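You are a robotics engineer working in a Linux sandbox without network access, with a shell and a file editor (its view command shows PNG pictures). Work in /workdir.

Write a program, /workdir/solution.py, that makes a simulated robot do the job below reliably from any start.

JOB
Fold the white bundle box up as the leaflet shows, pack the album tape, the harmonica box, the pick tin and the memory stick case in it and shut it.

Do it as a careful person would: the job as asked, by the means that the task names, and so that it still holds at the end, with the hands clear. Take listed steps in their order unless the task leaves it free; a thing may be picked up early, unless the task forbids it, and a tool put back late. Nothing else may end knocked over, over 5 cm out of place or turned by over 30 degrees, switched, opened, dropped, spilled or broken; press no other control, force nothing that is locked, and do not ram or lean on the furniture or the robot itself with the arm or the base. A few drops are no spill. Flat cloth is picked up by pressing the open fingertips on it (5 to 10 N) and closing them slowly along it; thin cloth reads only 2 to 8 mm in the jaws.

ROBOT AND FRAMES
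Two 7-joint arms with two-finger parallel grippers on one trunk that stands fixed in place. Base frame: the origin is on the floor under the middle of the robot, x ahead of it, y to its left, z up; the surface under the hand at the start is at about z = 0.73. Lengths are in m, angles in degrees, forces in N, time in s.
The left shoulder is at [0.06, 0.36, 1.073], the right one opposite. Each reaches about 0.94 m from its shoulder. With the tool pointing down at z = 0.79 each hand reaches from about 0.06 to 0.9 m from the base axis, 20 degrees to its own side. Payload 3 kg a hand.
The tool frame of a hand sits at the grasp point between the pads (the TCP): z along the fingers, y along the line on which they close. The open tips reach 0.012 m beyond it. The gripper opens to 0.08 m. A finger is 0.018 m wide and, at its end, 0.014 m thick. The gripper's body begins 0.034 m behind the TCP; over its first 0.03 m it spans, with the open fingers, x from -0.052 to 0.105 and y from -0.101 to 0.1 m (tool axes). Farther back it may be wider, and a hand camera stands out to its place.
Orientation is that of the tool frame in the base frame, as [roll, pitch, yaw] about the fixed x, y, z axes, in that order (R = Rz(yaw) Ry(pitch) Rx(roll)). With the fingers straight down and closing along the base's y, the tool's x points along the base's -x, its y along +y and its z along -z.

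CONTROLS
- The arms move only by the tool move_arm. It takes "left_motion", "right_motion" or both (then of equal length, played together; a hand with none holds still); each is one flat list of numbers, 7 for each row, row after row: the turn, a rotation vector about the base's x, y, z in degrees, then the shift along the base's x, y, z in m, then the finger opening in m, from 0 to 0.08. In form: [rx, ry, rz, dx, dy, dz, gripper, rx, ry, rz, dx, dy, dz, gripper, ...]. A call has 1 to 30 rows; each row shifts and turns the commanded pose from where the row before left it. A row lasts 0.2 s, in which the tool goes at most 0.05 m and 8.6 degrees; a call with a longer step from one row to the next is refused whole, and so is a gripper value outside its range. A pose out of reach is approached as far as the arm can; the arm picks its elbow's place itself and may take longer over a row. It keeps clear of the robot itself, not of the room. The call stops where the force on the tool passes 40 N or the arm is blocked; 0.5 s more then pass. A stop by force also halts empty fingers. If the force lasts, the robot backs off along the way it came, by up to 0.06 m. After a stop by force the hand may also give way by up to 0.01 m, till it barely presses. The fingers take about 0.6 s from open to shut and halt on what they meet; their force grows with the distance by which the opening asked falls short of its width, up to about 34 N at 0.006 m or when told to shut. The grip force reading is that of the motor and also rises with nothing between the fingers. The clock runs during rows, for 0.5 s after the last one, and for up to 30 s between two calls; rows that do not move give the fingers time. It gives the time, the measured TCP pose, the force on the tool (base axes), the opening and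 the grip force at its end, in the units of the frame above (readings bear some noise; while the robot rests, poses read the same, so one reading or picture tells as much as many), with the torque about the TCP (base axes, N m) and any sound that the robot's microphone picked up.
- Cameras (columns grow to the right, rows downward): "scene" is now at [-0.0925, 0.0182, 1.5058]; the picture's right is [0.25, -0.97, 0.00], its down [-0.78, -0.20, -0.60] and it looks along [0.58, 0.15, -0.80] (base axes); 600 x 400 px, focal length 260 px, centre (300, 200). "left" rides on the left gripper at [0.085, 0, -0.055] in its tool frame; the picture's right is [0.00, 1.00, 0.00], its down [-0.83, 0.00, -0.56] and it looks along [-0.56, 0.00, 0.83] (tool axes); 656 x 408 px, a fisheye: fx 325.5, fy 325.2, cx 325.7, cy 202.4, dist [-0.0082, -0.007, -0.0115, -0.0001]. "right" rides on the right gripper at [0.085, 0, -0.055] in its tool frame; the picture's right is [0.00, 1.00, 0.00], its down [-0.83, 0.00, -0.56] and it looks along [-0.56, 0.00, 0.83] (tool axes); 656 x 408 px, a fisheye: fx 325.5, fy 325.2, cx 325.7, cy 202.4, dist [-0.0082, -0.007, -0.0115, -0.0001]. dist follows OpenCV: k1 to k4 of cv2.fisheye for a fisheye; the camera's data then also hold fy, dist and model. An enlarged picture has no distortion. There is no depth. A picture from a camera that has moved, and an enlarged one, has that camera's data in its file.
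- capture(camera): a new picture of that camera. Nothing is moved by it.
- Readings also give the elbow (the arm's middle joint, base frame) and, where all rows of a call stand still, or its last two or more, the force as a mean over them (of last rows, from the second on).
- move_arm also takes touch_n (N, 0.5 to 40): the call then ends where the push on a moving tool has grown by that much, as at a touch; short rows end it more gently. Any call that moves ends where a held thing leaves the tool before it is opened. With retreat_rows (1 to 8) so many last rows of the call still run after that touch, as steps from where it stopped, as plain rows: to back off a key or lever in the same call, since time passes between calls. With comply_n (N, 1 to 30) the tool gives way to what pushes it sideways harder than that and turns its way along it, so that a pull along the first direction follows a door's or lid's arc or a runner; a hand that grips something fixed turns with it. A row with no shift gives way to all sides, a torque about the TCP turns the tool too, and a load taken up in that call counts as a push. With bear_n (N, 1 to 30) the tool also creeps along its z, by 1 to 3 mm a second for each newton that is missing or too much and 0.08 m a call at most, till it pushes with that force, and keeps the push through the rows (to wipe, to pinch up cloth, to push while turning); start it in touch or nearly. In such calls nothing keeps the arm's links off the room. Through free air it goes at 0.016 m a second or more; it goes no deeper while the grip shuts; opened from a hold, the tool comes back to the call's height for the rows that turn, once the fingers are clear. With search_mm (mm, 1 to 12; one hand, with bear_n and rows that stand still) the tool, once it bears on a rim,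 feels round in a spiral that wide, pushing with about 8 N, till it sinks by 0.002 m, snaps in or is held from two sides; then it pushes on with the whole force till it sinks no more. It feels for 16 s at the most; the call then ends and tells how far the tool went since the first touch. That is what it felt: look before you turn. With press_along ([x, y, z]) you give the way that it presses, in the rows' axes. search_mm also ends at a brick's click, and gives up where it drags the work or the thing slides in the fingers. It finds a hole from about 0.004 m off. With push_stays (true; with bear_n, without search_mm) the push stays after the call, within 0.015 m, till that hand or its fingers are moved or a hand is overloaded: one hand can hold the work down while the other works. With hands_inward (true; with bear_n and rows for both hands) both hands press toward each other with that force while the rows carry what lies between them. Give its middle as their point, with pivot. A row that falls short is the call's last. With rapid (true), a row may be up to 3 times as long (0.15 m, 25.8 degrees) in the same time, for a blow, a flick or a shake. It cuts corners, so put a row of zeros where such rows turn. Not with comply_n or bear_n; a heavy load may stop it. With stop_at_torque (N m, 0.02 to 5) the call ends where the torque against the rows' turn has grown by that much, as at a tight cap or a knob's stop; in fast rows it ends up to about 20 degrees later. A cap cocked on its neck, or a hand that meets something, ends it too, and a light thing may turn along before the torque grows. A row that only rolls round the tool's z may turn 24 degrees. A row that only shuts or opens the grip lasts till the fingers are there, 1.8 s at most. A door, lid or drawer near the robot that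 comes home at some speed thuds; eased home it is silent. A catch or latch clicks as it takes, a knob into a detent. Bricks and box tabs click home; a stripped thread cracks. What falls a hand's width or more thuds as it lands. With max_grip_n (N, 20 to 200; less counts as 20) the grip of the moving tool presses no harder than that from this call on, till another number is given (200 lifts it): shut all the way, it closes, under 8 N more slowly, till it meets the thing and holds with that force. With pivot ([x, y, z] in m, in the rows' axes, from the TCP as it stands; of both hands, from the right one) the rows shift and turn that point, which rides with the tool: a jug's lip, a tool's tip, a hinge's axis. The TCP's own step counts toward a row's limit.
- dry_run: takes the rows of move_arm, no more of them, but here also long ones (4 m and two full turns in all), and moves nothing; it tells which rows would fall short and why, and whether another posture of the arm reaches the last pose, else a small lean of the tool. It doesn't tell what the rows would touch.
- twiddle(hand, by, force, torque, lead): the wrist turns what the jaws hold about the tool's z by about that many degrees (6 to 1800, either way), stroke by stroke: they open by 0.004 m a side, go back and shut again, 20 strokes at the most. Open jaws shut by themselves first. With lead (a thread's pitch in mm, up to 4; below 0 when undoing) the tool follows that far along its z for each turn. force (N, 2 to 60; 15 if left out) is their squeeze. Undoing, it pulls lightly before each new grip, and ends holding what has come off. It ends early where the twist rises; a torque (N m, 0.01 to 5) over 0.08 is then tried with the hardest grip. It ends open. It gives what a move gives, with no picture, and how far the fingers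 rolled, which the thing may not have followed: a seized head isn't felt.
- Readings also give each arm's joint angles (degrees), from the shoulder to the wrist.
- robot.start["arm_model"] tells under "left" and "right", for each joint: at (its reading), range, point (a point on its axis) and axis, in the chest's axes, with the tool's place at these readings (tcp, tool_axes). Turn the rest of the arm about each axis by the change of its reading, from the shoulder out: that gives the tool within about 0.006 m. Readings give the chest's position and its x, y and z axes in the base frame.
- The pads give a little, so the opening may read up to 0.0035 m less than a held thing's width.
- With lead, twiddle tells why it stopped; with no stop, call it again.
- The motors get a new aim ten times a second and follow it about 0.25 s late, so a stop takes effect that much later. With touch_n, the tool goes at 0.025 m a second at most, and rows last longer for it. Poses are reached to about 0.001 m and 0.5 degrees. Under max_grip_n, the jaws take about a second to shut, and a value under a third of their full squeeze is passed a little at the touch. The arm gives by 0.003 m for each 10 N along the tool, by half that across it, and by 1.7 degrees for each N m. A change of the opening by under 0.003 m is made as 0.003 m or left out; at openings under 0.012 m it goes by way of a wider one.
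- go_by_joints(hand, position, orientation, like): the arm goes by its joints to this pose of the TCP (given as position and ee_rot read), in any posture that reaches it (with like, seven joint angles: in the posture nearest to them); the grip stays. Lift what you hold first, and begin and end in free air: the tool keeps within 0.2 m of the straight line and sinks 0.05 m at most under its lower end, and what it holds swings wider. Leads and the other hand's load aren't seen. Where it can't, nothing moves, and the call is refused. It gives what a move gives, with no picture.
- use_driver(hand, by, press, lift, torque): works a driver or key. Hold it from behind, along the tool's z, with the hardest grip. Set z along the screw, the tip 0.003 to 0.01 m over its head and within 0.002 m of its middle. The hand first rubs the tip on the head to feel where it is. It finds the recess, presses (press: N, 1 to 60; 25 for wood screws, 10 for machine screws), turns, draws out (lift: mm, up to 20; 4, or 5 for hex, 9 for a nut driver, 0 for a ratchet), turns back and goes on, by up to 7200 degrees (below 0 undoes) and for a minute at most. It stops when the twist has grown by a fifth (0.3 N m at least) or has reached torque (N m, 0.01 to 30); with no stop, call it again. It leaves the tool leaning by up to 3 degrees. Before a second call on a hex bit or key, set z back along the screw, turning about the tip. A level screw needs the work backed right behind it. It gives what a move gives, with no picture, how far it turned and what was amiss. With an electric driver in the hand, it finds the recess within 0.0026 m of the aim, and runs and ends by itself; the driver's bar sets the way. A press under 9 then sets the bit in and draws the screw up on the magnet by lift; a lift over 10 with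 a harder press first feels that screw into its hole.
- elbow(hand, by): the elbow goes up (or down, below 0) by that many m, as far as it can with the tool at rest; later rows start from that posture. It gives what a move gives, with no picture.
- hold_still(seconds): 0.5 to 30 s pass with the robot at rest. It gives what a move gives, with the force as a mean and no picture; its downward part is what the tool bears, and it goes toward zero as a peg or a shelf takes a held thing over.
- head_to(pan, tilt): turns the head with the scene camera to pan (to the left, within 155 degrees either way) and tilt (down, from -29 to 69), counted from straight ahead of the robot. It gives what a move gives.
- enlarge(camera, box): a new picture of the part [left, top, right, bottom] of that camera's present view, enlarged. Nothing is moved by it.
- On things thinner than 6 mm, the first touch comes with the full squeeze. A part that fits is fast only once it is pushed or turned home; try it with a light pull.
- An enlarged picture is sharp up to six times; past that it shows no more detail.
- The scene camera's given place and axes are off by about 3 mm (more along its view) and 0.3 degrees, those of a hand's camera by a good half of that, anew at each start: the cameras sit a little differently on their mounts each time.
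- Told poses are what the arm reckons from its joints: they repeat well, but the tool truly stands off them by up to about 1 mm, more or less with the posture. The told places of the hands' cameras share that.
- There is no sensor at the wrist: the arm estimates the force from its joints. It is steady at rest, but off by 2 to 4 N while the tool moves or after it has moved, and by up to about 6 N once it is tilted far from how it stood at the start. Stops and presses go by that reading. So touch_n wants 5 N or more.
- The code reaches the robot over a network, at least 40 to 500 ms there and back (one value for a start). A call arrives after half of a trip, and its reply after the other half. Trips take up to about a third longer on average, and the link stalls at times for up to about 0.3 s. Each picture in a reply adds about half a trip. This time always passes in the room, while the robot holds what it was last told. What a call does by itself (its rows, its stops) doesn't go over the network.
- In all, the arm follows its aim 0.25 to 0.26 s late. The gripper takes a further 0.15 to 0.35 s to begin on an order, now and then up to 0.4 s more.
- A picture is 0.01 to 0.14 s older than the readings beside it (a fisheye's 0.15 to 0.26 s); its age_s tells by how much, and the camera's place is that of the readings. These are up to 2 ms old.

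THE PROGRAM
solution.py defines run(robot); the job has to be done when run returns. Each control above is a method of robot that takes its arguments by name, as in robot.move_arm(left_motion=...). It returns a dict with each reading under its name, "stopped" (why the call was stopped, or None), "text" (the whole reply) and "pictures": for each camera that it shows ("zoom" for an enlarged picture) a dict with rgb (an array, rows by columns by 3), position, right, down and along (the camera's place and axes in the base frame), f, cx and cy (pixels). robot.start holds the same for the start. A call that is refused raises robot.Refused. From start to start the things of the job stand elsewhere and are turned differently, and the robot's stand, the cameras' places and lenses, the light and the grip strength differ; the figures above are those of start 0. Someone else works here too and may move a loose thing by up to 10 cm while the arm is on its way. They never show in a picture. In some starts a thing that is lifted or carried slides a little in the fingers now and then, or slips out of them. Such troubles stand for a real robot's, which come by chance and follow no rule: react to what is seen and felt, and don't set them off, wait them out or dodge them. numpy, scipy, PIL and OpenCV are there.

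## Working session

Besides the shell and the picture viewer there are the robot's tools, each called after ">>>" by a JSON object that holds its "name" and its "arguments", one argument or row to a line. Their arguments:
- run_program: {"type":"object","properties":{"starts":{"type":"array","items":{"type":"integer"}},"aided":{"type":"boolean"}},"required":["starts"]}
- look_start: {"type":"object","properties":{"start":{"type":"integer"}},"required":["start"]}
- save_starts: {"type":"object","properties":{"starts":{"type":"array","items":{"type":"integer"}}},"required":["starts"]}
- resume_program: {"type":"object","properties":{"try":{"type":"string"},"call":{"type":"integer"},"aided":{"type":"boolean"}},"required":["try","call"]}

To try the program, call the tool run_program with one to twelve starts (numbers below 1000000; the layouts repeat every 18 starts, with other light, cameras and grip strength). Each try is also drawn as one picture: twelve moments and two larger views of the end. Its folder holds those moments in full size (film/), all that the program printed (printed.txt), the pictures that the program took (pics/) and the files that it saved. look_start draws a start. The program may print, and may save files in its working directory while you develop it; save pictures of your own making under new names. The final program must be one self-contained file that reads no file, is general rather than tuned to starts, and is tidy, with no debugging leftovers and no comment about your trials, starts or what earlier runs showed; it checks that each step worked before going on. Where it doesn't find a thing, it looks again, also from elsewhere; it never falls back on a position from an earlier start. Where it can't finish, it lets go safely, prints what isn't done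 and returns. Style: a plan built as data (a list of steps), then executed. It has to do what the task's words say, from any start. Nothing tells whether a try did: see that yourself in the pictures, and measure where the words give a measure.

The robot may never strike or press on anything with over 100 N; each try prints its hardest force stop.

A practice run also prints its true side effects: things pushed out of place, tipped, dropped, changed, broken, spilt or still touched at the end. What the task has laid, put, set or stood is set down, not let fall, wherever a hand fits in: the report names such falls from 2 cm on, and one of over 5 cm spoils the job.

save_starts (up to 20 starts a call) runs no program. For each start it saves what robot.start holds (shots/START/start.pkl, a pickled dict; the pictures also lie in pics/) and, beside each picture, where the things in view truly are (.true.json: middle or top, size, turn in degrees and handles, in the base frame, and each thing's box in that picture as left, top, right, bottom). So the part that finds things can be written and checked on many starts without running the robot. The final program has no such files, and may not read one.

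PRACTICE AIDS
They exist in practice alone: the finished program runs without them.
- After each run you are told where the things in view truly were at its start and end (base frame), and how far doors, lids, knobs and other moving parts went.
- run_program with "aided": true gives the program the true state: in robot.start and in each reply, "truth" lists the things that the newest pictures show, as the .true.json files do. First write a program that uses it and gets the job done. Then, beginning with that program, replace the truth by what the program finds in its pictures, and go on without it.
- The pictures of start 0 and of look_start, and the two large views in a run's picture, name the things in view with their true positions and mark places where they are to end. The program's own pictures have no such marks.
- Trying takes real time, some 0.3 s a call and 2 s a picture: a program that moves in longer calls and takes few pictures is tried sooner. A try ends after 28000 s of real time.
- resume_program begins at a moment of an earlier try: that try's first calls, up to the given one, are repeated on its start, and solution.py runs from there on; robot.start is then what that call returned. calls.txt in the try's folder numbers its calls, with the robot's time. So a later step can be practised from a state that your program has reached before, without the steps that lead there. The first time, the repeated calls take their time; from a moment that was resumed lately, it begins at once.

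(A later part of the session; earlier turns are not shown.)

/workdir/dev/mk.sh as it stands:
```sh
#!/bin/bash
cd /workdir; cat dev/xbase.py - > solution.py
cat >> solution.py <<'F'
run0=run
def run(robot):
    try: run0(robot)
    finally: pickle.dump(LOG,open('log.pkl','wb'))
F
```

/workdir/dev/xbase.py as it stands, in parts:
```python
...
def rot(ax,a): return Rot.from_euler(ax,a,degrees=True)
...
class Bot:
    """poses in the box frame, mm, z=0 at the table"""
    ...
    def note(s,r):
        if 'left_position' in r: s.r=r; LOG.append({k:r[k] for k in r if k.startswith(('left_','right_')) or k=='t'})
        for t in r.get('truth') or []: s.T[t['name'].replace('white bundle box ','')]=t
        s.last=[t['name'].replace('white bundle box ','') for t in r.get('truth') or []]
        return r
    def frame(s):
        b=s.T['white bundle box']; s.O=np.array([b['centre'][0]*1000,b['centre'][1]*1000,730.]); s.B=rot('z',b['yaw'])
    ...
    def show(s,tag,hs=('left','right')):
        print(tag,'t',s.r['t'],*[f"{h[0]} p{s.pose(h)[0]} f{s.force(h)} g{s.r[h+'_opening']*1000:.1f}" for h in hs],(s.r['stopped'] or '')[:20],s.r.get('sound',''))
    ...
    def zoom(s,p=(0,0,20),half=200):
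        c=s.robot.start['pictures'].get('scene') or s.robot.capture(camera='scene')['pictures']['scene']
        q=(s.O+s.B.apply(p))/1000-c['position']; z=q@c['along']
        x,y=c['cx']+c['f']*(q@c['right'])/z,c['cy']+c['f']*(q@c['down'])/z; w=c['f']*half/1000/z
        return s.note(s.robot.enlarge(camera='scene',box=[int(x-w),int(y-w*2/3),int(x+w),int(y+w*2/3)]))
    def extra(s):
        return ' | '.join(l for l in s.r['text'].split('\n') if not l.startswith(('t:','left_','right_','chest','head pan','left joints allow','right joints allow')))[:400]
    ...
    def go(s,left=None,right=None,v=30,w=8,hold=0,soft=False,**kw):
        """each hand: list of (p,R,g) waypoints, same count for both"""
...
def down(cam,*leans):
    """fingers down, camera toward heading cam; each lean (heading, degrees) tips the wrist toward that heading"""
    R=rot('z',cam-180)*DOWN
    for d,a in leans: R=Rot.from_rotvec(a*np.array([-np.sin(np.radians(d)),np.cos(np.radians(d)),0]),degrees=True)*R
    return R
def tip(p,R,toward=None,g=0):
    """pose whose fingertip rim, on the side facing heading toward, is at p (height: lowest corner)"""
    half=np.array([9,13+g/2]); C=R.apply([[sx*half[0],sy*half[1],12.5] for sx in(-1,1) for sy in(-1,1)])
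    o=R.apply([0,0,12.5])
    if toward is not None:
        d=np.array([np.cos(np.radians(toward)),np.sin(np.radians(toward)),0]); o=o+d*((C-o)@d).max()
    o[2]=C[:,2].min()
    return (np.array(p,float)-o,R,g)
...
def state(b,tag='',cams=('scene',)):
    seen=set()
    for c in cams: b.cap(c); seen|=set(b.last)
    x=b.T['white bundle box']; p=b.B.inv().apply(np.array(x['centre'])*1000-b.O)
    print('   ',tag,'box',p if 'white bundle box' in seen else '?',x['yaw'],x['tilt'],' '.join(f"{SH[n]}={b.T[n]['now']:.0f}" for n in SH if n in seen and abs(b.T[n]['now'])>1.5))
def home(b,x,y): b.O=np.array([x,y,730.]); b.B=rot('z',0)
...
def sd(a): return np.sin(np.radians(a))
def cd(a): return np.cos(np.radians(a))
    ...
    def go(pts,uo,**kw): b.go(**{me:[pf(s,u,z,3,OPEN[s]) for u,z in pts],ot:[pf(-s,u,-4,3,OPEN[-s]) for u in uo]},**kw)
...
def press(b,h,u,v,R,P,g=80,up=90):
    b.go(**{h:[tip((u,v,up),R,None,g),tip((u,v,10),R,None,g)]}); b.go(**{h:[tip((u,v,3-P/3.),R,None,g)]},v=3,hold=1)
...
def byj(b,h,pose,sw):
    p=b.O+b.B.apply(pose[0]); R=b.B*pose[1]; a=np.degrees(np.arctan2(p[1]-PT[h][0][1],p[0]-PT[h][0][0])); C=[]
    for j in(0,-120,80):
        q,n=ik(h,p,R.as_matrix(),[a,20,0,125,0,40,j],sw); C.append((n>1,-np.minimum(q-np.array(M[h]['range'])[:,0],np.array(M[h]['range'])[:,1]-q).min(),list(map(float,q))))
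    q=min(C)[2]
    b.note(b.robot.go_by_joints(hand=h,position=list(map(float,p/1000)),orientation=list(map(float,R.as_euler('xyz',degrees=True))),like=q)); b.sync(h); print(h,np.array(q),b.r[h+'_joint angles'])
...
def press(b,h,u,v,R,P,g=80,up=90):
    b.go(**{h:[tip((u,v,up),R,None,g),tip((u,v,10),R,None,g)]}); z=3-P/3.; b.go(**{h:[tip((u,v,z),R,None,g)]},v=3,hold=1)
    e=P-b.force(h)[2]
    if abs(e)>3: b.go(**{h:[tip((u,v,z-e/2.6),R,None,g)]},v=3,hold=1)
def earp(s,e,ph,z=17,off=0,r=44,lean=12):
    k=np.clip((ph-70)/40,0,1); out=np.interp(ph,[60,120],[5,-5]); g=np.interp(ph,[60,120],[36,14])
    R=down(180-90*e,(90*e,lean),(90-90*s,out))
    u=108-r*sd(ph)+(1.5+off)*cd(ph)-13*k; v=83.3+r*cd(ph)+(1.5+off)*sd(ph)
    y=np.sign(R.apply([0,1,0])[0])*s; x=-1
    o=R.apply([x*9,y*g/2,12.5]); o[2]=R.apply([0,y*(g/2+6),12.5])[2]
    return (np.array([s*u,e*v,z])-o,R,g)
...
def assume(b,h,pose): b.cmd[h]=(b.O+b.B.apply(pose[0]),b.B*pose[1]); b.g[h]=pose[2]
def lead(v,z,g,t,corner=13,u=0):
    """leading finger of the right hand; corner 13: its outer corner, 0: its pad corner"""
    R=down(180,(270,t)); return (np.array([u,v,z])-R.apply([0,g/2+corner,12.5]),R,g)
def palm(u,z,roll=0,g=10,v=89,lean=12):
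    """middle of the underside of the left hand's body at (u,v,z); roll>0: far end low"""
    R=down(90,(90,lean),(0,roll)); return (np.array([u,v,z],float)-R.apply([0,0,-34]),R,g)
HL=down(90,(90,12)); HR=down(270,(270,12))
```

```bash
cd /workdir; dev/mk.sh <<'E'
def run(robot):
    b=Bot(robot); home(b,485.5,143); b.g={'left':30,'right':0}
    assume(b,'left',palm(0,45,0,30)); b.go(left=[palm(0,43,0,30)],v=2)
    home(b,489,141); b.B=rot('z',.7)
    for s in(-1,1):
        E=lambda *a,**k: earp(s,-1,*a,**k)
        b.go(right=[E(75,95,12),E(75,30,8),E(80,17,4)])
        b.go(right=[E(ph) for ph in (100,120,140,160)],v=8); b.show('160'); state(b,'',('right',))
        b.go(right=[E(ph) for ph in (175,)],v=8,hold=3); b.show('175'); state(b,'',('right',))
        b.go(right=[E(150),E(120),E(100),E(85),E(80,30,6),E(75,95,12)],v=20); state(b,'rel',('right',))
    b.go(right=[lead(-202,75,0,8)]); b.show('released'); state(b,'',('scene','right'))
    b.go(right=[lead(-202,15,0,8),lead(-196,6,0,8)],v=10)
    for a in((22,30,45),(60,75),(90,)):
        b.go(right=[lead(-86.5-102*cd(x)-(x>80)*2,1.5+102*sd(x)-13,0 if x<50 else 45,min(15,x/4+2)) for x in a],v=8,hold=1); b.show(f'{a}'); state(b,'',('right',))
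    if b.T['front wall']['now']<50: return
    for w in(lead(-68,89,45,15),lead(-50,82,45,15),lead(-41.4,69.5,45,15),lead(-47,53,45,15,0),lead(-48,33,42,12,0),lead(-61,19.5,28,6,0),lead(-75,18,13,0,0),lead(-80,18,6,0,0)):
        b.go(right=[w],v=6,hold=1); b.show(f'{w[0]}'); state(b,'',('right','scene')); print(b.extra())
    b.zoom((0,-80,20),150)
E
```

```text
(no output)
```

>>> {"name": "resume_program", "arguments": {
  "try": "048_start13",
  "call": 147,
  "aided": true
}}

```text
start 13: the program ran to its end; ended at 285 s after 51 calls; force stops 0; side effects: bundle front is still touched; bundle inner is still touched; bundle back is still touched; bundle right back ear is still touched; picture: runs/049_start13/film.png
truly, at the start (base frame, m): white bundle box middle [0.508, 0.153, 0.731], turned 32.0 degrees; album tape middle [0.606, -0.227, 0.773], turned -92.0 degrees; white bundle box inside top [0.507, 0.154, 0.733], turned 32.0 degrees; harmonica box middle [0.516, -0.224, 0.751], turned -92.0 degrees; pick tin middle [0.432, -0.172, 0.748], turned -92.0 degrees; memory stick case middle [0.43, -0.267, 0.747], turned -92.0 degrees; white bundle box right side middle [0.621, 0.222, 0.731], turned to 0.0 degrees (shut 90.0, open 0.0); white bundle box right back ear middle [0.562, 0.317, 0.731], turned to 0.0 degrees (shut 90.0, open 0.0); box leaflet middle [0.804, 0.138, 0.863], turned -90.0 degrees; white bundle box right front ear middle [0.68, 0.127, 0.731], turned to -0.0 degrees (shut 90.0, open 0.0); white bundle box back wall middle [0.449, 0.249, 0.731], turned to -0.0 degrees (shut 90.0, open 0.0); white bundle box front wall middle [0.567, 0.057, 0.731], turned to -0.0 degrees (shut 90.0, open 0.0); white bundle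 box wall top middle [0.582, 0.033, 0.731], turned to -0.0 degrees (shut 90.0, open 0.0); white bundle box right lid wing middle [0.495, 0.406, 0.731], turned to 0.0 degrees (shut 90.0, open 0.0); bundle goods board middle [0.511, -0.224, 0.742], turned -92.0 degrees; white bundle box inner wall middle [0.597, 0.009, 0.731], turned to -0.0 degrees (shut 90.0, open 0.0)
truly, at the end (base frame, m): white bundle box middle [0.492, 0.141, 0.731], turned 2.0 degrees; album tape middle [0.606, -0.227, 0.773], turned -92.0 degrees; white bundle box inside top [0.492, 0.143, 0.733], turned 2.0 degrees; harmonica box middle [0.516, -0.224, 0.751], turned -92.0 degrees; pick tin middle [0.432, -0.172, 0.748], turned -92.0 degrees; memory stick case middle [0.43, -0.267, 0.747], turned -92.0 degrees; white bundle box front wall middle [0.495, 0.055, 0.757], turned to 90.6 degrees (shut 90.0, open 0.0); white bundle box inner wall middle [0.495, 0.061, 0.761], turned to 122.0 degrees (shut 90.0, open 0.0); white bundle box wall top middle [0.495, 0.058, 0.784], turned to 56.9 degrees (shut 90.0, open 0.0); white bundle box back wall middle [0.49, 0.253, 0.731], turned to 0.1 degrees (shut 90.0, open 0.0); white bundle box left front ear middle [0.418, 0.056, 0.756], turned to 90.0 degrees (shut 90.0, open 0.0); white bundle box left back ear middle [0.412, 0.229, 0.756], turned to 76.4 degrees (shut 90.0, open 0.0); white bundle box right back ear middle [0.568, 0.23, 0.757], turned to 82.8 degrees (shut 90.0, open 0.0); white bundle box right front ear middle [0.572, 0.06, 0.757], turned to 90.0 degrees (shut 90.0, open 0.0); white bundle box left side middle [0.387, 0.138, 0.757], turned to 91.4 degrees (shut 90.0, open 0.0); white bundle box lid middle [0.487, 0.36, 0.731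], turned to -0.1 degrees (shut 90.0, open 0.0)
truly, parts that move: white bundle box right side turns from 90 (shut) to 0 (open) degrees: 0 at the start, 0 to 92 on the way, 89.9 at the end; white bundle box right back ear turns from 90 (shut) to 0 (open) degrees: 0 at the start, 0 to 87.4 on the way, 82.8 at the end; white bundle box right front ear turns from 90 (shut) to 0 (open) degrees: -0 at the start, -0 to 172 on the way, 90 at the end; white bundle box back wall turns from 90 (shut) to 0 (open) degrees: -0 at the start, -0 to 1.9 on the way, 0.1 at the end; white bundle box front wall turns from 90 (shut) to 0 (open) degrees: -0 at the start, -0 to 90.7 on the way, 90.6 at the end; white bundle box wall top turns from 90 (shut) to 0 (open) degrees: -0 at the start, -0 to 56.9 on the way, 56.9 at the end; white bundle box right lid wing turns from 90 (shut) to 0 (open) degrees: 0 at the start, 0 to 0 on the way, 0 at the end; white bundle box inner wall turns from 90 (shut) to 0 (open) degrees: -0 at the start, -0 to 135.2 on the way, 122 at the end
=92 rs=89 rfe=172 lbe=76 rbe=84 wt=2 iw=20
    rel box [4. 1. 1.] 2.0 0 ls=92 rs=89 rfe=97 lbe=76 rbe=85 wt=2 iw=20
released t 254.4 l p[ 0.3 84.2 16.5] f[ 4.3  1.5 16.2] g29.7 r p[  -0.3 -217.9   84.5] f[-0.4 -0.9  1.1] g0.0  
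     box [4. 1. 1.] 2.0 0 ls=92 rs=90 lfe=97 lbe=76 rbe=85 wt=2 iw=20
(22, 30, 45) t 260.5 l p[ 0.2 84.4 16.5] f[ 3.8  2.6 16.1] g29.7 r p[  -0.3 -176.1   67.6] f[-0.7 -5.8  2. ] g0.0  
     box [4. 1. 4.] 2.0 1 ls=91 lfe=97 rfe=97 lbe=78 rbe=87 fw=12 wt=14 iw=42
(60, 75) t 263.2 l p[ 0.2 84.6 16.5] f[ 4.   2.6 16.4] g29.7 r p[  -0.3 -152.    88.1] f[-1.6 -5.   1.6] g44.9  
     box [4. 1. 4.] 2.0 2 ls=91 lfe=97 rfe=97 lbe=79 rbe=87 fw=40 wt=16 iw=55 bw=2
(90,) t 265.2 l p[ 0.2 84.6 16.5] f[ 4.   2.7 16.3] g29.7 r p[  -0.3 -127.5   91.9] f[-1.  -3.4  1.1] g44.9  
     box [4. 1. 2.] 2.0 0 ls=91 lfe=97 rfe=97 lbe=77 rbe=86 fw=62 wt=14 iw=48
[  -0.  -105.5   91.9] t 267.3 l p[ 0.2 84.6 16.5] f[ 3.9  2.6 16.4] g29.7 r p[  -0.2 -106.7   91. ] f[-0.4 -3.2  2.4] g45.1  
     box [4. 1. 1.] 2.0 0 ls=91 lfe=97 rfe=97 lbe=77 rbe=85 fw=77 wt=12 iw=46

[ -0.  -87.5  84.9] t 269.8 l p[ 0.1 84.6 16.5] f[ 3.9  2.4 16.5] g29.7 r p[ -0.2 -88.9  83.4] f[ 0.8 -1.9  2.5] g45.1  
     box [4. 1. 1.] 2.0 0 ls=91 lfe=97 rfe=97 lbe=77 rbe=85 fw=88 wt=13 iw=49

[ -0.  -78.9  72.4] t 272.0 l p[ 0.1 84.6 16.5] f[ 4.1  2.4 16.5] g29.7 r p[ -0.5 -80.3  72. ] f[ 1.6 -2.6  6.4] g45.3  
     box [4. 1. 1.] 2.0 0 ls=91 lfe=97 rfe=97 lbe=77 rbe=85 fw=91 wt=18 iw=58

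[ -0.  -72.   59.3] t 274.2 l p[ 0.1 84.6 16.5] f[ 3.9  2.6 16.5] g29.7 r p[  0.  -72.8  59.2] f[ 1.3 -1.8  4.2] g45.1  
     box [4. 1. 1.] 2.0 0 ls=91 lfe=97 rfe=97 lbe=77 rbe=85 fw=91 wt=19 iw=78

[ -0.  -71.1  40.9] t 276.6 l p[ 0.1 84.6 16.5] f[ 4.1  2.  16.4] g29.7 r p[ -0.3 -72.1  40. ] f[-0.4  0.6  2.7] g42.1  
     box [4. 1. 1.] 2.0 0 ls=91 rs=90 lfe=97 rfe=97 lbe=77 rbe=85 fw=91 wt=18 iw=108

[ -0.  -76.2  30.5] t 278.6 l p[ 0.1 84.7 16.5] f[ 3.8  2.2 16.3] g29.7 r p[  0.2 -76.6  29.4] f[-0.7 -0.5  2.5] g26.0  
     box [4. 1. 1.] 2.0 0 ls=91 rs=90 lfe=90 rfe=90 lbe=77 rbe=85 fw=90 wt=16 iw=134

[ -0.  -81.5  30.5] t 280.9 l p[-0.2 83.6 16.4] f[ 3.9 -1.5 15.9] g29.9 r p[ -1.3 -81.4  27.7] f[0.7 2.2 2.2] g15.6  
     box [ 3. -0.  1.] 1.0 0 ls=91 lfe=90 rfe=90 lbe=76 rbe=84 fw=91 wt=39 iw=130

[ -0.  -83.   30.5] t 283.3 l p[-0.2 83.6 16.4] f[ 3.8 -1.5 16.3] g29.9 r p[ -1.2 -84.3  27.8] f[-2.1 -0.1  0.6] g9.7  
     box [ 3. -0.  1.] 1.0 0 ls=91 lfe=90 rfe=90 lbe=76 rbe=83 fw=91 wt=55 iw=123
```

```bash
cd /workdir; tail -2 runs/049_start13/calls.txt; head -12 runs/049_start13/printed.txt; dev/mk.sh <<'E'
def run(robot):
    b=Bot(robot); home(b,485.5,143); b.g={'left':30,'right':0}
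    assume(b,'left',palm(0,43,0,30))
    home(b,489,141); b.B=rot('z',.7); assume(b,'right',lead(-80,18,6,0,0))
    for z in(14,10,7,4,2):
        b.go(right=[lead(-80,z,6,0,0)],v=2,hold=1); b.show(f'{z}'); state(b,'',('right',)); print(b.extra())
    b.go(right=[lead(-68,10,30,0,0),lead(-68,90,30,0,0)],hold=1); state(b,'rel',('right',)); print(b.extra())
    b.go(left=[palm(0,120,0,30)]); state(b,'rel',('left','right','scene'))
    b.note(robot.hold_still(seconds=5)); state(b,'rel',('left','right','scene'))
    b.go(right=[((0,20,90),down(90-180,(90,0)),80)],left=[palm(0,160,0,30,220)]) if 0 else None
    b.zoom((0,-80,20),150)
E
```

```text
197 284.2 s capture
198 284.5 s enlarge
160 t 234.8 l p[-1.9 84.4 16.3] f[-1.7  1.1 18.2] g29.7 r p[-70.2 -54.5  27.1] f[ 0.6 -2.6  2.3] g13.8  
     box [0. 0. 1.] 1.0 0 ls=91 rs=91 lfe=171 lbe=76 rbe=81 wt=2 iw=20
175 t 236.9 l p[-3.1 83.3 16.6] f[-3.2 -1.  20.1] g29.9 r p[-78.3 -52.6  27.4] f[ 8.6 -0.   2.1] g13.1  
     box [-3. -1.  1.] -1.0 0 ls=90 rs=91 lfe=172 lbe=78 rbe=79 wt=2 iw=20
    rel box [-3. -1.  1.] -1.0 0 ls=90 rs=91 lfe=97 lbe=79 rbe=79 wt=2 iw=20
160 t 245.2 l p[-1.8 84.4 16.5] f[-0.1  0.4 19. ] g29.7 r p[ 69.4 -55.   27.3] f[-3.  -3.   1.7] g13.6  
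     box [-2.  0.  1.] -1.0 0 ls=91 rs=90 rfe=172 lbe=79 rbe=79 wt=2 iw=20
175 t 247.3 l p[ 0.6 84.2 16.7] f[ 5.7  0.9 16. ] g29.9 r p[ 78.2 -50.6  27.2] f[-6.3  0.2  1.6] g13.3  
     box [4. 1. 1.] 2.0 0 ls=92 rs=89 rfe=172 lbe=76 rbe=84 wt=2 iw=20
    rel box [4. 1. 1.] 2.0 0 ls=92 rs=89 rfe=97 lbe=76 rbe=85 wt=2 iw=20
released t 254.4 l p[ 0.3 84.2 16.5] f[ 4.3  1.5 16.2] g29.7 r p[  -0.3 -217.9   84.5] f[-0.4 -0.9  1.1] g0.0  
     box [4. 1. 1.] 2.0 0 ls=92 rs=90 lfe=97 lbe=76 rbe=85 wt=2 iw=20
```

>>> {"name": "resume_program", "arguments": {
  "try": "049_start13",
  "call": 198,
  "aided": true
}}

```text
start 13: the program ran to its end; ended at 305 s after 22 calls; force stops 0; side effects: none; picture: runs/050_start13/film.png
truly, at the start (base frame, m): white bundle box middle [0.508, 0.153, 0.731], turned 32.0 degrees; album tape middle [0.606, -0.227, 0.773], turned -92.0 degrees; white bundle box inside top [0.507, 0.154, 0.733], turned 32.0 degrees; harmonica box middle [0.516, -0.224, 0.751], turned -92.0 degrees; pick tin middle [0.432, -0.172, 0.748], turned -92.0 degrees; memory stick case middle [0.43, -0.267, 0.747], turned -92.0 degrees; white bundle box right side middle [0.621, 0.222, 0.731], turned to 0.0 degrees (shut 90.0, open 0.0); white bundle box right back ear middle [0.562, 0.317, 0.731], turned to 0.0 degrees (shut 90.0, open 0.0); box leaflet middle [0.804, 0.138, 0.863], turned -90.0 degrees; white bundle box right front ear middle [0.68, 0.127, 0.731], turned to -0.0 degrees (shut 90.0, open 0.0); white bundle box back wall middle [0.449, 0.249, 0.731], turned to -0.0 degrees (shut 90.0, open 0.0); white bundle box front wall middle [0.567, 0.057, 0.731], turned to -0.0 degrees (shut 90.0, open 0.0); white bundle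 box wall top middle [0.582, 0.033, 0.731], turned to -0.0 degrees (shut 90.0, open 0.0); white bundle box right lid wing middle [0.495, 0.406, 0.731], turned to 0.0 degrees (shut 90.0, open 0.0); bundle goods board middle [0.511, -0.224, 0.742], turned -92.0 degrees; white bundle box inner wall middle [0.597, 0.009, 0.731], turned to -0.0 degrees (shut 90.0, open 0.0)
truly, at the end (base frame, m): white bundle box middle [0.492, 0.142, 0.731], turned 2.0 degrees; album tape middle [0.606, -0.227, 0.773], turned -92.0 degrees; white bundle box inside top [0.492, 0.143, 0.733], turned 2.0 degrees; harmonica box middle [0.516, -0.224, 0.751], turned -92.0 degrees; pick tin middle [0.432, -0.172, 0.748], turned -92.0 degrees; memory stick case middle [0.43, -0.267, 0.747], turned -92.0 degrees; white bundle box inner wall middle [0.495, 0.047, 0.787], turned to 74.2 degrees (shut 90.0, open 0.0); white bundle box wall top middle [0.496, 0.023, 0.775], turned to 33.5 degrees (shut 90.0, open 0.0); white bundle box front wall middle [0.495, 0.039, 0.752], turned to 52.1 degrees (shut 90.0, open 0.0); white bundle box back wall middle [0.489, 0.254, 0.732], turned to 0.0 degrees (shut 90.0, open 0.0); white bundle box left back ear middle [0.405, 0.229, 0.762], turned to 75.9 degrees (shut 90.0, open 0.0); white bundle box right back ear middle [0.574, 0.232, 0.762], turned to 80.7 degrees (shut 90.0, open 0.0); white bundle box left front ear middle [0.411, 0.056, 0.763], turned to 89.4 degrees (shut 90.0, open 0.0); white bundle box right front ear middle [0.578, 0.06, 0.763], turned to 89.3 degrees (shut 90.0, open 0.0); white bundle box left side middle [0.38, 0.138, 0.757], turned to 77.7 degrees (shut 90.0, open 0.0); white bundle box right side middle [0.604, 0.145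, 0.757], turned to 78.1 degrees (shut 90.0, open 0.0)
truly, parts that move: white bundle box right side turns from 90 (shut) to 0 (open) degrees: 0 at the start, 0 to 91 on the way, 78.1 at the end; white bundle box right back ear turns from 90 (shut) to 0 (open) degrees: 0 at the start, 0 to 87.4 on the way, 80.7 at the end; white bundle box right front ear turns from 90 (shut) to 0 (open) degrees: -0 at the start, -0 to 172 on the way, 89.3 at the end; white bundle box back wall turns from 90 (shut) to 0 (open) degrees: -0 at the start, -0 to 1.9 on the way, 0 at the end; white bundle box front wall turns from 90 (shut) to 0 (open) degrees: -0 at the start, -0 to 90.7 on the way, 52.1 at the end; white bundle box wall top turns from 90 (shut) to 0 (open) degrees: -0 at the start, -0 to 60.1 on the way, 33.5 at the end; white bundle box right lid wing turns from 90 (shut) to 0 (open) degrees: 0 at the start, 0 to 0 on the way, 0 at the end; white bundle box inner wall turns from 90 (shut) to 0 (open) degrees: -0 at the start, -0 to 135.2 on the way, 74.2 at the end
14 t 286.0 l p[-0.2 83.9 16.4] f[ 4.1 -1.  15.9] g29.9 r p[ -0.8 -84.5  27.3] f[-5.6 -4.7  9.5] g9.0  
     box [ 4. -0.  1.] 2.0 0 ls=92 lfe=90 rfe=90 lbe=76 rbe=82 fw=90 wt=58 iw=121

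10 t 287.6 l p[-0.2 84.  16.4] f[ 4.5 -0.7 15.5] g29.9 r p[ -0.5 -84.3  27.2] f[-7.9 -6.9 16.3] g9.0  
     box [ 4. -0.  1.] 2.0 0 ls=92 lfe=90 rfe=90 lbe=76 rbe=82 fw=90 wt=59 iw=120

7 t 289.3 l p[-0.2 84.1 16.4] f[ 4.9 -0.4 14.4] g29.9 r p[  0.3 -84.2  25.5] f[-7.3 -8.4 19.5] g9.2  
     box [ 4. -0.  1.] 2.0 0 ls=92 lfe=90 rfe=90 lbe=76 rbe=82 fw=90 wt=60 iw=120

4 t 291.0 l p[-0.2 84.2 16.4] f[ 4.4 -0.3 15.4] g29.9 r p[  0.9 -84.6  23.6] f[-5.2 -6.7 20.5] g9.0  
     box [ 4. -0.  1.] 2.0 0 ls=92 lfe=90 rfe=90 lbe=76 rbe=82 fw=90 wt=60 iw=120

2 t 292.5 l p[-0.2 84.2 16.4] f[ 4.4 -0.2 15.6] g29.9 r p[  1.3 -84.4  21.9] f[-3.9 -7.1 20.9] g9.2  
     box [4. 1. 1.] 2.0 0 ls=92 lfe=90 rfe=90 lbe=76 rbe=82 fw=90 wt=60 iw=119

    rel box [ 4. -0.  1.] 2.0 0 ls=91 lfe=89 rfe=89 lbe=76 rbe=82 fw=52 wt=34 iw=74

    rel box [3. 1. 1.] 2.0 0 ls=78 rs=78 lfe=89 rfe=89 lbe=76 rbe=81 fw=52 wt=34 iw=74
    rel box [3. 1. 1.] 2.0 0 ls=78 rs=78 lfe=89 rfe=89 lbe=76 rbe=81 fw=52 wt=34 iw=74
```

```bash
cd /workdir; dev/mk.sh <<'E'
def run(robot):
    b=Bot(robot); home(b,485.5,143); b.g={'left':30,'right':0}
    assume(b,'left',palm(0,43,0,30))
    home(b,489,141); b.B=rot('z',.7); assume(b,'right',lead(-80,18,6,0,0))
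    b.go(right=[lead(-78.5,18,10,0,0)],v=2,hold=4); b.show('loose'); state(b,'',('right',))
    for z in(12,8,5,2,0,-2,-3.5,-5):
        b.go(right=[lead(-78.5,z,10,0,0)],v=2,hold=1,soft=True); b.show(f'{z}'); state(b,'',('right',)); print(b.extra())
        if b.r['stopped']: break
    b.go(right=[lead(-78.5,18,10,0,0)],hold=1); state(b,'up',('right',)); print(b.extra())
    b.go(right=[lead(-68,18,30,0,0),lead(-68,90,30,0,0)],hold=1); state(b,'rel',('right',)); print(b.extra())
E
```

```text
(no output)
```

>>> {"name": "resume_program", "arguments": {
  "try": "049_start13",
  "call": 198,
  "aided": true
}}

```text
start 13: the program ran to its end; ended at 301 s after 20 calls; force stops 0; side effects: bundle front is still touched; bundle inner is still touched; bundle back is still touched; bundle right back ear is still touched; picture: runs/051_start13/film.png
truly, at the start (base frame, m): white bundle box middle [0.508, 0.153, 0.731], turned 32.0 degrees; album tape middle [0.606, -0.227, 0.773], turned -92.0 degrees; white bundle box inside top [0.507, 0.154, 0.733], turned 32.0 degrees; harmonica box middle [0.516, -0.224, 0.751], turned -92.0 degrees; pick tin middle [0.432, -0.172, 0.748], turned -92.0 degrees; memory stick case middle [0.43, -0.267, 0.747], turned -92.0 degrees; white bundle box right side middle [0.621, 0.222, 0.731], turned to 0.0 degrees (shut 90.0, open 0.0); white bundle box right back ear middle [0.562, 0.317, 0.731], turned to 0.0 degrees (shut 90.0, open 0.0); box leaflet middle [0.804, 0.138, 0.863], turned -90.0 degrees; white bundle box right front ear middle [0.68, 0.127, 0.731], turned to -0.0 degrees (shut 90.0, open 0.0); white bundle box back wall middle [0.449, 0.249, 0.731], turned to -0.0 degrees (shut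 90.0, open 0.0); white bundle box front wall middle [0.567, 0.057, 0.731], turned to -0.0 degrees (shut 90.0, open 0.0); white bundle box wall top middle [0.582, 0.033, 0.731], turned to -0.0 degrees (shut 90.0, open 0.0); white bundle box right lid wing middle [0.495, 0.406, 0.731], turned to 0.0 degrees (shut 90.0, open 0.0); bundle goods board middle [0.511, -0.224, 0.742], turned -92.0 degrees; white bundle box inner wall middle [0.597, 0.009, 0.731], turned to -0.0 degrees (shut 90.0, open 0.0)
truly, at the end (base frame, m): white bundle box middle [0.493, 0.141, 0.734], turned 1.0 degrees; album tape middle [0.606, -0.227, 0.773], turned -92.0 degrees; white bundle box inside top [0.493, 0.143, 0.735], turned 1.0 degrees; harmonica box middle [0.516, -0.224, 0.751], turned -92.0 degrees; pick tin middle [0.432, -0.172, 0.748], turned -92.0 degrees; memory stick case middle [0.43, -0.267, 0.747], turned -92.0 degrees; white bundle box front wall middle [0.495, 0.055, 0.762], turned to 90.4 degrees (shut 90.0, open 0.0); white bundle box inner wall middle [0.495, 0.061, 0.765], turned to 117.5 degrees (shut 90.0, open 0.0); white bundle box wall top middle [0.495, 0.059, 0.789], turned to 62.2 degrees (shut 90.0, open 0.0); white bundle box back wall middle [0.49, 0.253, 0.732], turned to 1.6 degrees (shut 90.0, open 0.0); white bundle box left front ear middle [0.418, 0.057, 0.761], turned to 89.9 degrees (shut 90.0, open 0.0); white bundle box left back ear middle [0.413, 0.23, 0.756], turned to 76.6 degrees (shut 90.0, open 0.0); white bundle box right back ear middle [0.569, 0.231, 0.757], turned to 80.8 degrees (shut 90.0, open 0.0); white bundle box left side middle [0.387, 0.139, 0.76], turned to 91.1 degrees (shut 90.0, open 0.0); white bundle box lid middle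 [0.488, 0.36, 0.731], turned to 0.0 degrees (shut 90.0, open 0.0); white bundle box right side middle [0.599, 0.144, 0.76], turned to 90.2 degrees (shut 90.0, open 0.0)
truly, parts that move: white bundle box right side turns from 90 (shut) to 0 (open) degrees: 0 at the start, 0 to 90.4 on the way, 90.2 at the end; white bundle box right back ear turns from 90 (shut) to 0 (open) degrees: 0 at the start, 0 to 82.8 on the way, 80.8 at the end; white bundle box right front ear turns from 90 (shut) to 0 (open) degrees: -0 at the start, -0 to -0 on the way, -0 at the end; white bundle box back wall turns from 90 (shut) to 0 (open) degrees: -0 at the start, -0 to 1.7 on the way, 1.6 at the end; white bundle box front wall turns from 90 (shut) to 0 (open) degrees: -0 at the start, -0 to 90.6 on the way, 90.4 at the end; white bundle box wall top turns from 90 (shut) to 0 (open) degrees: -0 at the start, -0 to 69.8 on the way, 62.2 at the end; white bundle box right lid wing turns from 90 (shut) to 0 (open) degrees: 0 at the start, 0 to 0 on the way, 0 at the end; white bundle box inner wall turns from 90 (shut) to 0 (open) degrees: -0 at the start, -0 to 123.2 on the way, 117.5 at the end
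loose t 286.4 l p[-0.2 83.8 16.4] f[ 3.6 -1.4 16.6] g29.9 r p[ -0.1 -83.6  28.5] f[-1.9  2.1  0.3] g11.5  
     box [ 4. -0.  1.] 2.0 0 ls=91 rs=90 lfe=90 lbe=76 rbe=83 fw=90 wt=52 iw=123
12 t 288.2 l p[-0.2 83.8 16.4] f[ 3.9 -1.4 16.2] g29.9 r p[  0.6 -83.6  25.5] f[-1.  -0.1  6.5] g11.5  
     box [ 4. -0.  1.] 2.0 0 ls=91 rs=90 lfe=90 lbe=76 rbe=83 fw=90 wt=53 iw=122

8 t 289.9 l p[-0.3 83.8 16.4] f[ 4.  -1.4 15.8] g29.9 r p[  0.7 -84.1  22. ] f[-0.5 -2.8  8.5] g10.8  
     box [ 3. -0.  1.] 2.0 0 ls=91 rs=90 lfe=90 lbe=76 rbe=82 fw=90 wt=55 iw=122

5 t 291.6 l p[-0.3 83.8 16.4] f[ 4.1 -1.2 15.8] g29.9 r p[  0.8 -84.   21.9] f[-3.1 -5.3 15.3] g10.8  
     box [ 3. -0.  1.] 2.0 0 ls=91 rs=90 lfe=90 lbe=76 rbe=82 fw=90 wt=56 iw=121

2 t 293.3 l p[-0.3 83.8 16.4] f[ 4.1 -1.1 16. ] g29.9 r p[  1.  -84.   21.7] f[-3.9 -5.2 19.7] g10.8  
     box [ 4. -0.  1.] 2.0 0 ls=91 rs=90 lfe=90 lbe=76 rbe=82 fw=90 wt=57 iw=120

0 t 294.8 l p[-0.3 83.9 16.4] f[ 4.3 -1.  15.5] g29.9 r p[  1.1 -83.9  21.6] f[-5.6 -7.2 25.7] g10.8  
     box [ 4. -0.  1.] 2.0 0 ls=91 rs=90 lfe=90 lbe=76 rbe=82 fw=90 wt=58 iw=119

-2 t 296.2 l p[-0.3 83.9 16.4] f[ 5.  -0.3 14.9] g29.9 r p[  1.5 -83.7  21.2] f[-8.6 -7.5 30.3] g11.3  
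     box [ 4. -0.  1.] 2.0 0 ls=91 rs=90 lfe=90 lbe=76 rbe=82 fw=90 wt=64 iw=114

-3.5 t 297.7 l p[-0.3 84.  16.4] f[ 4.7 -0.7 15.1] g29.9 r p[  1.6 -83.6  20.8] f[-9.  -8.2 31.8] g11.5  
     box [ 4. -0.  1.] 2.0 0 ls=91 rs=90 lfe=90 lbe=76 rbe=82 fw=90 wt=68 iw=109

-5 t 299.2 l p[-0.3 84.  16.4] f[ 4.7 -0.6 14.9] g29.9 r p[  1.6 -83.6  20.4] f[-7.2 -8.8 34.6] g11.5  
     box [ 4. -0.  1.] 2.0 0 ls=91 rs=90 lfe=90 lbe=76 rbe=82 fw=90 wt=70 iw=107

STOP stopped in row 2 (right hand): the held thing left the tool; the commanded pose is now the
stop t 301.0 l p[-0.4 84.2 16.8] f[ 1.5 -1.3  1.6] g29.9 r p[ -0.3 -84.5  27.4] f[-0.5  0.4 -2.9] g9.4 stopped in row 2 (ri 
  ANG stop [0.493, 0.141, 0.734] 1.0 2 {'fw': 90.4, 'iw': 117.5, 'wt': 62.2, 'bw': 1.6, 'lfe': 89.9, 'lbe': 76.6, 'rbe': 80.9, 'ls': 91.1, 'rs': 90.2}
```

```bash
cd /workdir; sed -n '172,186p' runs/049_start13/calls.txt | tr '\n' ';'; dev/mk.sh <<'E'
def run(robot):
    b=Bot(robot); home(b,485.5,143); b.g={'left':30,'right':45}
    assume(b,'left',palm(0,43,0,30))
    home(b,489,141); b.B=rot('z',.7); b.O[1]+=1
    for w in((-80,75,45,25,0),(-74,67,45,25,0),(-70,61,45,22,0),(-68,53,45,12,0),(-69,46,40,6,0),(-72,39,35,3,0),(-73,30,30,0,0),(-76,18,14,0,0),(-80,18,6,0,0),(-80,12,6,0,0),(-80,6,6,0,0),(-80,2,6,0,0)):
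        b.go(right=[lead(*w)],v=4,w=5,hold=1,soft=True); b.show(f'{w}'); state(b,'',('right',)); print(b.extra())
    b.go(right=[lead(-68,4,30,0,0)],hold=2); b.go(right=[lead(-68,90,30,0,0)],hold=1,soft=True); state(b,'rel',('right',)); print(b.extra())
E
```

```text
172 265.5 s capture;173 267.3 s move_arm;174 267.6 s capture;175 267.9 s capture;176 269.8 s move_arm;177 270.0 s capture;178 270.3 s capture;179 272.0 s move_arm;180 272.2 s capture;181 272.5 s capture;182 274.2 s move_arm;183 274.4 s capture;184 274.8 s capture;185 276.6 s move_arm;186 276.8 s capture;
```

>>> {"name": "resume_program", "arguments": {
  "try": "049_start13",
  "call": 175,
  "aided": true
}}

```text
start 13: the program ran to its end; ended at 294 s after 27 calls; force stops 0; side effects: bundle back is still touched; bundle right back ear is still touched; bundle left back ear is still touched; picture: runs/052_start13/film.png
truly, at the start (base frame, m): white bundle box middle [0.508, 0.153, 0.731], turned 32.0 degrees; album tape middle [0.606, -0.227, 0.773], turned -92.0 degrees; white bundle box inside top [0.507, 0.154, 0.733], turned 32.0 degrees; harmonica box middle [0.516, -0.224, 0.751], turned -92.0 degrees; pick tin middle [0.432, -0.172, 0.748], turned -92.0 degrees; memory stick case middle [0.43, -0.267, 0.747], turned -92.0 degrees; white bundle box right side middle [0.621, 0.222, 0.731], turned to 0.0 degrees (shut 90.0, open 0.0); white bundle box right back ear middle [0.562, 0.317, 0.731], turned to 0.0 degrees (shut 90.0, open 0.0); box leaflet middle [0.804, 0.138, 0.863], turned -90.0 degrees; white bundle box right front ear middle [0.68, 0.127, 0.731], turned to -0.0 degrees (shut 90.0, open 0.0); white bundle box back wall middle [0.449, 0.249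, 0.731], turned to -0.0 degrees (shut 90.0, open 0.0); white bundle box front wall middle [0.567, 0.057, 0.731], turned to -0.0 degrees (shut 90.0, open 0.0); white bundle box wall top middle [0.582, 0.033, 0.731], turned to -0.0 degrees (shut 90.0, open 0.0); white bundle box right lid wing middle [0.495, 0.406, 0.731], turned to 0.0 degrees (shut 90.0, open 0.0); bundle goods board middle [0.511, -0.224, 0.742], turned -92.0 degrees; white bundle box inner wall middle [0.597, 0.009, 0.731], turned to -0.0 degrees (shut 90.0, open 0.0)
truly, at the end (base frame, m): white bundle box middle [0.493, 0.142, 0.731], turned 2.0 degrees; album tape middle [0.606, -0.227, 0.773], turned -92.0 degrees; white bundle box inside top [0.493, 0.144, 0.733], turned 2.0 degrees; harmonica box middle [0.516, -0.224, 0.751], turned -92.0 degrees; pick tin middle [0.432, -0.172, 0.748], turned -92.0 degrees; memory stick case middle [0.43, -0.267, 0.747], turned -92.0 degrees; white bundle box back wall middle [0.49, 0.254, 0.731], turned to 0.1 degrees (shut 90.0, open 0.0); white bundle box inner wall middle [0.496, 0.047, 0.788], turned to 73.3 degrees (shut 90.0, open 0.0); white bundle box wall top middle [0.496, 0.024, 0.775], turned to 32.7 degrees (shut 90.0, open 0.0); white bundle box left back ear middle [0.412, 0.23, 0.756], turned to 76.3 degrees (shut 90.0, open 0.0); white bundle box right back ear middle [0.568, 0.232, 0.757], turned to 81.1 degrees (shut 90.0, open 0.0); white bundle box front wall middle [0.496, 0.04, 0.752], turned to 52.0 degrees (shut 90.0, open 0.0); white bundle box left front ear middle [0.419, 0.056, 0.756], turned to 89.3 degrees (shut 90.0, open 0.0); white bundle box right front ear middle [0.572, 0.061, 0.757], turned to 89.2 degrees (shut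 90.0, open 0.0); white bundle box left side middle [0.387, 0.139, 0.757], turned to 91.2 degrees (shut 90.0, open 0.0); white bundle box lid middle [0.486, 0.361, 0.731], turned to -0.1 degrees (shut 90.0, open 0.0)
truly, parts that move: white bundle box right side turns from 90 (shut) to 0 (open) degrees: 0 at the start, 0 to 91 on the way, 89.5 at the end; white bundle box right back ear turns from 90 (shut) to 0 (open) degrees: 0 at the start, 0 to 87.4 on the way, 81.1 at the end; white bundle box right front ear turns from 90 (shut) to 0 (open) degrees: -0 at the start, -0 to 172 on the way, 89.2 at the end; white bundle box back wall turns from 90 (shut) to 0 (open) degrees: -0 at the start, -0 to 1.9 on the way, 0.1 at the end; white bundle box front wall turns from 90 (shut) to 0 (open) degrees: -0 at the start, -0 to 90.6 on the way, 52 at the end; white bundle box wall top turns from 90 (shut) to 0 (open) degrees: -0 at the start, -0 to 61.4 on the way, 32.7 at the end; white bundle box right lid wing turns from 90 (shut) to 0 (open) degrees: 0 at the start, 0 to 0 on the way, 0 at the end; white bundle box inner wall turns from 90 (shut) to 0 (open) degrees: -0 at the start, -0 to 132.3 on the way, 73.3 at the end
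8 l p[ 0.  83.7 16.4] f[ 3.7  2.4 17.4] g29.7 r p[  -0.4 -106.3   77.3] f[ 0.9 -1.4  4.1] g45.3  
     box [ 4. -0.  1.] 2.0 0 ls=91 lfe=97 rfe=97 lbe=77 rbe=85 fw=73 wt=16 iw=56

(-74, 67, 45, 25, 0) t 271.6 l p[ 0.  83.7 16.4] f[ 4.   2.6 16.2] g29.7 r p[ -0.4 -99.8  69.9] f[-0.4 -1.8  6.7] g45.3  
     box [ 4. -0.  1.] 2.0 0 ls=91 lfe=97 rfe=97 lbe=77 rbe=85 fw=74 wt=16 iw=67

(-70, 61, 45, 22, 0) t 273.3 l p[ 0.  83.7 16.4] f[ 4.1  2.4 16.5] g29.7 r p[ -0.2 -95.2  64.9] f[-1.6 -1.9  4.7] g45.3  
     box [ 4. -0.  1.] 2.0 0 ls=91 lfe=97 rfe=97 lbe=77 rbe=85 fw=77 wt=16 iw=78

(-68, 53, 45, 12, 0) t 275.2 l p[ 0.  83.7 16.4] f[ 3.9  2.5 16.4] g29.7 r p[ -0.  -93.4  61.1] f[ 0.4 -1.5  5.2] g45.3  
     box [ 4. -0.  1.] 2.0 0 ls=91 lfe=97 rfe=97 lbe=77 rbe=85 fw=78 wt=16 iw=94

(-69, 46, 40, 6, 0) t 276.9 l p[ 0.  83.7 16.4] f[ 4.1  2.2 16.4] g29.7 r p[  0.2 -89.7  58. ] f[-0.4 -1.4  4.4] g40.3  
     box [ 4. -0.  1.] 2.0 0 ls=91 lfe=97 rfe=96 lbe=77 rbe=81 fw=79 wt=16 iw=105

(-72, 39, 35, 3, 0) t 278.6 l p[ 0.  83.7 16.4] f[ 4.4  2.4 15.8] g29.7 r p[  0.3 -88.3  57.6] f[-4.3 -1.3 15.2] g35.2  
     box [ 4. -0.  1.] 2.0 0 ls=92 lfe=94 rfe=93 lbe=77 rbe=81 fw=78 wt=15 iw=109

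(-73, 30, 30, 0, 0) t 280.4 l p[ 0.  83.6 16.4] f[ 4.6  1.9 15.5] g29.7 r p[  0.5 -83.9  56.6] f[-7.4 -0.9 31.8] g30.4  
     box [ 4. -0.  1.] 2.0 0 ls=92 lfe=94 rfe=94 lbe=77 rbe=81 fw=80 wt=12 iw=114

(-76, 18, 14, 0, 0) t 283.1 l p[ 0.  83.6 16.4] f[ 3.9  2.1 16.3] g29.7 r p[  1.5 -81.6  36.4] f[-1.1 -0.9 13.8] g15.6  
     box [ 4. -0.  1.] 2.0 0 ls=91 lfe=90 rfe=90 lbe=77 rbe=81 fw=91 wt=32 iw=132

(-80, 18, 6, 0, 0) t 285.5 l p[ 0.  83.6 16.4] f[ 3.8  2.  16.3] g29.7 r p[  1.5 -83.9  33.1] f[ 0.5 -3.4  7.5] g10.6  
     box [ 4. -0.  1.] 2.0 0 ls=91 lfe=90 rfe=90 lbe=77 rbe=81 fw=91 wt=50 iw=125

(-80, 12, 6, 0, 0) t 287.2 l p[-0.1 83.6 16.4] f[ 4.2  2.4 15.9] g29.7 r p[  1.6 -84.5  32.2] f[-3.5 -9.4 19.6] g9.2  
     box [ 4. -0.  1.] 2.0 0 ls=92 lfe=90 rfe=90 lbe=77 rbe=81 fw=91 wt=57 iw=122

(-80, 6, 6, 0, 0) t 288.9 l p[-0.1 83.6 16.4] f[ 4.   2.6 15.9] g29.7 r p[  2.1 -84.6  26.2] f[-0.  -8.3 19.6] g9.0  
     box [ 4. -0.  1.] 2.0 0 ls=92 lfe=90 rfe=90 lbe=77 rbe=81 fw=90 wt=59 iw=120

(-80, 2, 6, 0, 0) t 290.4 l p[-0.1 83.7 16.4] f[ 4.   2.6 16.1] g29.9 r p[  2.2 -84.6  22.2] f[-0.5 -9.  20.9] g9.2  
     box [ 4. -0.  1.] 2.0 0 ls=92 lfe=90 rfe=90 lbe=77 rbe=81 fw=90 wt=60 iw=120

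    rel box [ 4. -0.  1.] 2.0 0 ls=91 lfe=89 rfe=89 lbe=76 rbe=81 fw=52 wt=33 iw=73
```

```bash
cd /workdir; grep -n -A8 '^def run(robot)' runs/042_start13/solution.py | head -12; grep -n -A16 '^def run(robot)' runs/038_start13/solution.py | head -20;  cat runs/038_start13/printed.txt | cut -c1-180; grep -n -A14 '^def run(robot)' runs/036_start13/solution.py | head -20
```

```text
231:def run(robot):
232-    b=Bot(robot); home(b,483,140.5); b.g={'left':60,'right':60}
233-    HL=down(90,(90,12)); HR=down(270,(270,12))
234-    b.go(left=[tip((60,170,140),down(180),None,80)],right=[tip((-60,-120,140),down(180),None,80)])
235-    byj(b,'left',tip((0,130,120),HL,None,80),15); byj(b,'right',tip((0,-100,120),HR,None,80),-10)
236-    press(b,'right',0,-50,HR,22); b.show('hold')
237-    ear(b,'left',-1,1,145,5); ear(b,'left',1,1,145,15)
238-    b.go(left=[tip((0,130,120),HL,None,80)],right=[tip((0,-50,90),HR,None,80),tip((0,-130,90),HR)])
239-    press(b,'left',0,45,HL,22); b.show('hold')
--
244:def run(robot):
245-    try: run0(robot)
152:def run(robot):
153-    b=Bot(robot); home(b,483,140); b.g={'left':80,'right':50}
154-    b.go(left=[pf(1,165,100)],right=[pf(-1,165,100)])
155-    both(b,[(170,100,4,60),(168,15,4,60)]); both(b,[(165,3,4,60)],v=5)
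156-    both(b,[(152,3,4,60)],v=3,hold=1); b.show('clamp'); state(b,'',('left',))
157-    for th,N in((28,15),(40,12),(55,9),(70,7),(90,6),(110,6),(125,6),(133,6)):
158-        both(b,[sweep(th,N)+(4,60)],v=4,hold=1); b.show(f'th{th}'); state(b,'',('left',))
159-    b.zoom((0,0,20),220)
160-    b.robot.hold_still(seconds=5)
161-    both(b,[sweep(110,0)+(4,60),(125,42,4,60),(135,42,4,60),(135,100,4,60)],v=8); state(b,'rel',('left','scene'))
clamp t 72.5 l p[164.1  15.4  18.6] f[6.6 1.5 0.2] g60.0 r p[-164.    15.6   16.6] f[-5.8  0.   2.6] g60.0  
     box [0. 1. 1.] 0.0 0 ls=14 rs=16
th28 t 74.6 l p[159.   15.5  32. ] f[12.5  4.2  1.4] g60.0 r p[-159.3   16.2   29.1] f[-11.5   1.4   2.5] g60.0  
     box [0. 1. 1.] 0.0 0 ls=29 rs=32
th40 t 76.5 l p[153.8  15.1  39.8] f[9.3 1.9 0.5] g60.0 r p[-153.7   15.6   37.6] f[-7.   1.2  0.8] g60.0  
     box [1. 0. 1.] 0.0 0 ls=40 rs=43
th55 t 78.6 l p[144.3  15.6  48.2] f[ 7.5  3.9 -1.5] g60.0 r p[-144.3   15.7   46.9] f[-5.7  1.5  0. ] g60.0  
     box [0. 1. 2.] 0.0 0 ls=56 rs=57
th70 t 80.7 l p[133.   14.9  54.1] f[ 7.5  1.9 -0.2] g60.0 r p[-133.2   15.1   52.7] f[-4.8  0.2  0.5] g60.0  
     box [1. 0. 2.] 0.0 0 ls=68 rs=73
th90 t 82.9 l p[116.2  15.   57.9] f[ 4.9  0.9 -0.8] g60.0 r p[-116.7   15.9   57.1] f[-2.7 -0.5  1.1] g60.0  
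     box [0. 1. 2.] 0.0 0 ls=90 rs=91
th110 t 85.0 l p[102.4  15.2  54.9] f[4.4 1.4 0.7] g60.0 r p[-102.3   15.    54.6] f[-3.5 -0.3  1.4] g60.0  
     box [0. 1. 1.] 0.0 0 ls=109 rs=110
th125 t 86.9 l p[92.1 15.2 50.8] f[4.8 2.3 0.5] g60.0 r p[-91.5  15.8  50.4] f[-2.7 -0.5  1.8] g60.0  
     box [0. 1. 1.] 0.0 0 ls=124 rs=124
th133 t 88.6 l p[87.5 15.  47.1] f[4.1 1.7 2.9] g60.0 r p[-87.4  15.2  46.1] f[-2.7  0.   2.9] g60.0  
     box [0. 1. 1.] 0.0 0 ls=132 rs=132
    rel box [0. 1. 1.] 0.0 0 ls=77 rs=78
149:def run(robot):
150-    b=Bot(robot); home(b,480,140); b.g={'left':80,'right':50}
151-    crack(b,1); crack(b,-1)
```

```bash
cd /workdir; cat >> dev/xbase.py <<'E'
def trail(v,z,g,t,u=0):
    R=down(180,(270,t)); return (np.array([u,v,z])-R.apply([0,-g/2,12.5]),R,g)
def ear(b,h,s,e,top=160,hold=2):
    E=lambda *a,**k: earp(s,e,*a,**k)
    b.go(**{h:[E(0,85,17),E(0,17,17)]})
    b.go(**{h:[E(ph) for ph in (0,20,40,60,80,100,120,140,top)]},v=9,hold=hold); b.show('ear',(h,)); state(b,'',(h,))
    b.go(**{h:[E(140),E(115),E(90),E(80,30,6),E(80,85,12)]},v=25); state(b,'rel',(h,))
def palm_on(b):
    b.go(left=[palm(20,110,5),palm(20,72,5)])
    b.go(left=[palm(20,67,5),palm(10,62,5),palm(0,56,5),palm(-1,52,5)],v=4,hold=1); b.show('far'); state(b,'',('scene',))
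    T=lambda u,z,g=0: tip((u,-45,z),HR,0,g)
    b.go(right=[tip((0,-50,8),HR,None,80),tip((0,-45,85),HR,None,60),T(-138,85),T(-138,38)])
    b.go(right=[T(-108,42)],v=7); b.show('near')
    b.go(left=[palm(-1,50,2.5),palm(-1,43,0,30)],right=[T(-108,42),T(-120,42)],v=3,w=1.5,hold=1); b.show('level'); state(b,'',('scene','right'))
    b.go(right=[T(-125,90)])
E
dev/mk.sh <<'E'
def run(robot):
    b=Bot(robot); home(b,483,140.5); b.g={'left':60,'right':60}
    b.go(left=[tip((60,170,140),down(180),None,80)],right=[tip((-60,-120,140),down(180),None,80)])
    byj(b,'left',tip((0,130,120),HL,None,80),15); byj(b,'right',tip((0,-100,120),HR,None,80),-10)
    press(b,'right',0,-50,HR,22); b.show('hold')
    ear(b,'left',-1,1,168); ear(b,'left',1,1,168)
    palm_on(b)
    ear(b,'right',-1,-1,156); ear(b,'right',1,-1,156)
    b.frame()
    b.go(right=[trail(-200,85,45,3),trail(-200,8,45,3)]); b.go(right=[trail(-199,-.5,45,3)],v=3)
    for w in((-188.7,-.5,45,3),(-188.3,5,45,12),(-186.2,12,45,22),(-180.3,25,45,25),(-174.8,36,45,25),(-161,55,45,25),(-140,70,45,20)):
        b.go(right=[trail(*w)],v=3,w=4,hold=1); b.show(f'{w}'); state(b,'',('right',))
E
```

```text
(no output)
```

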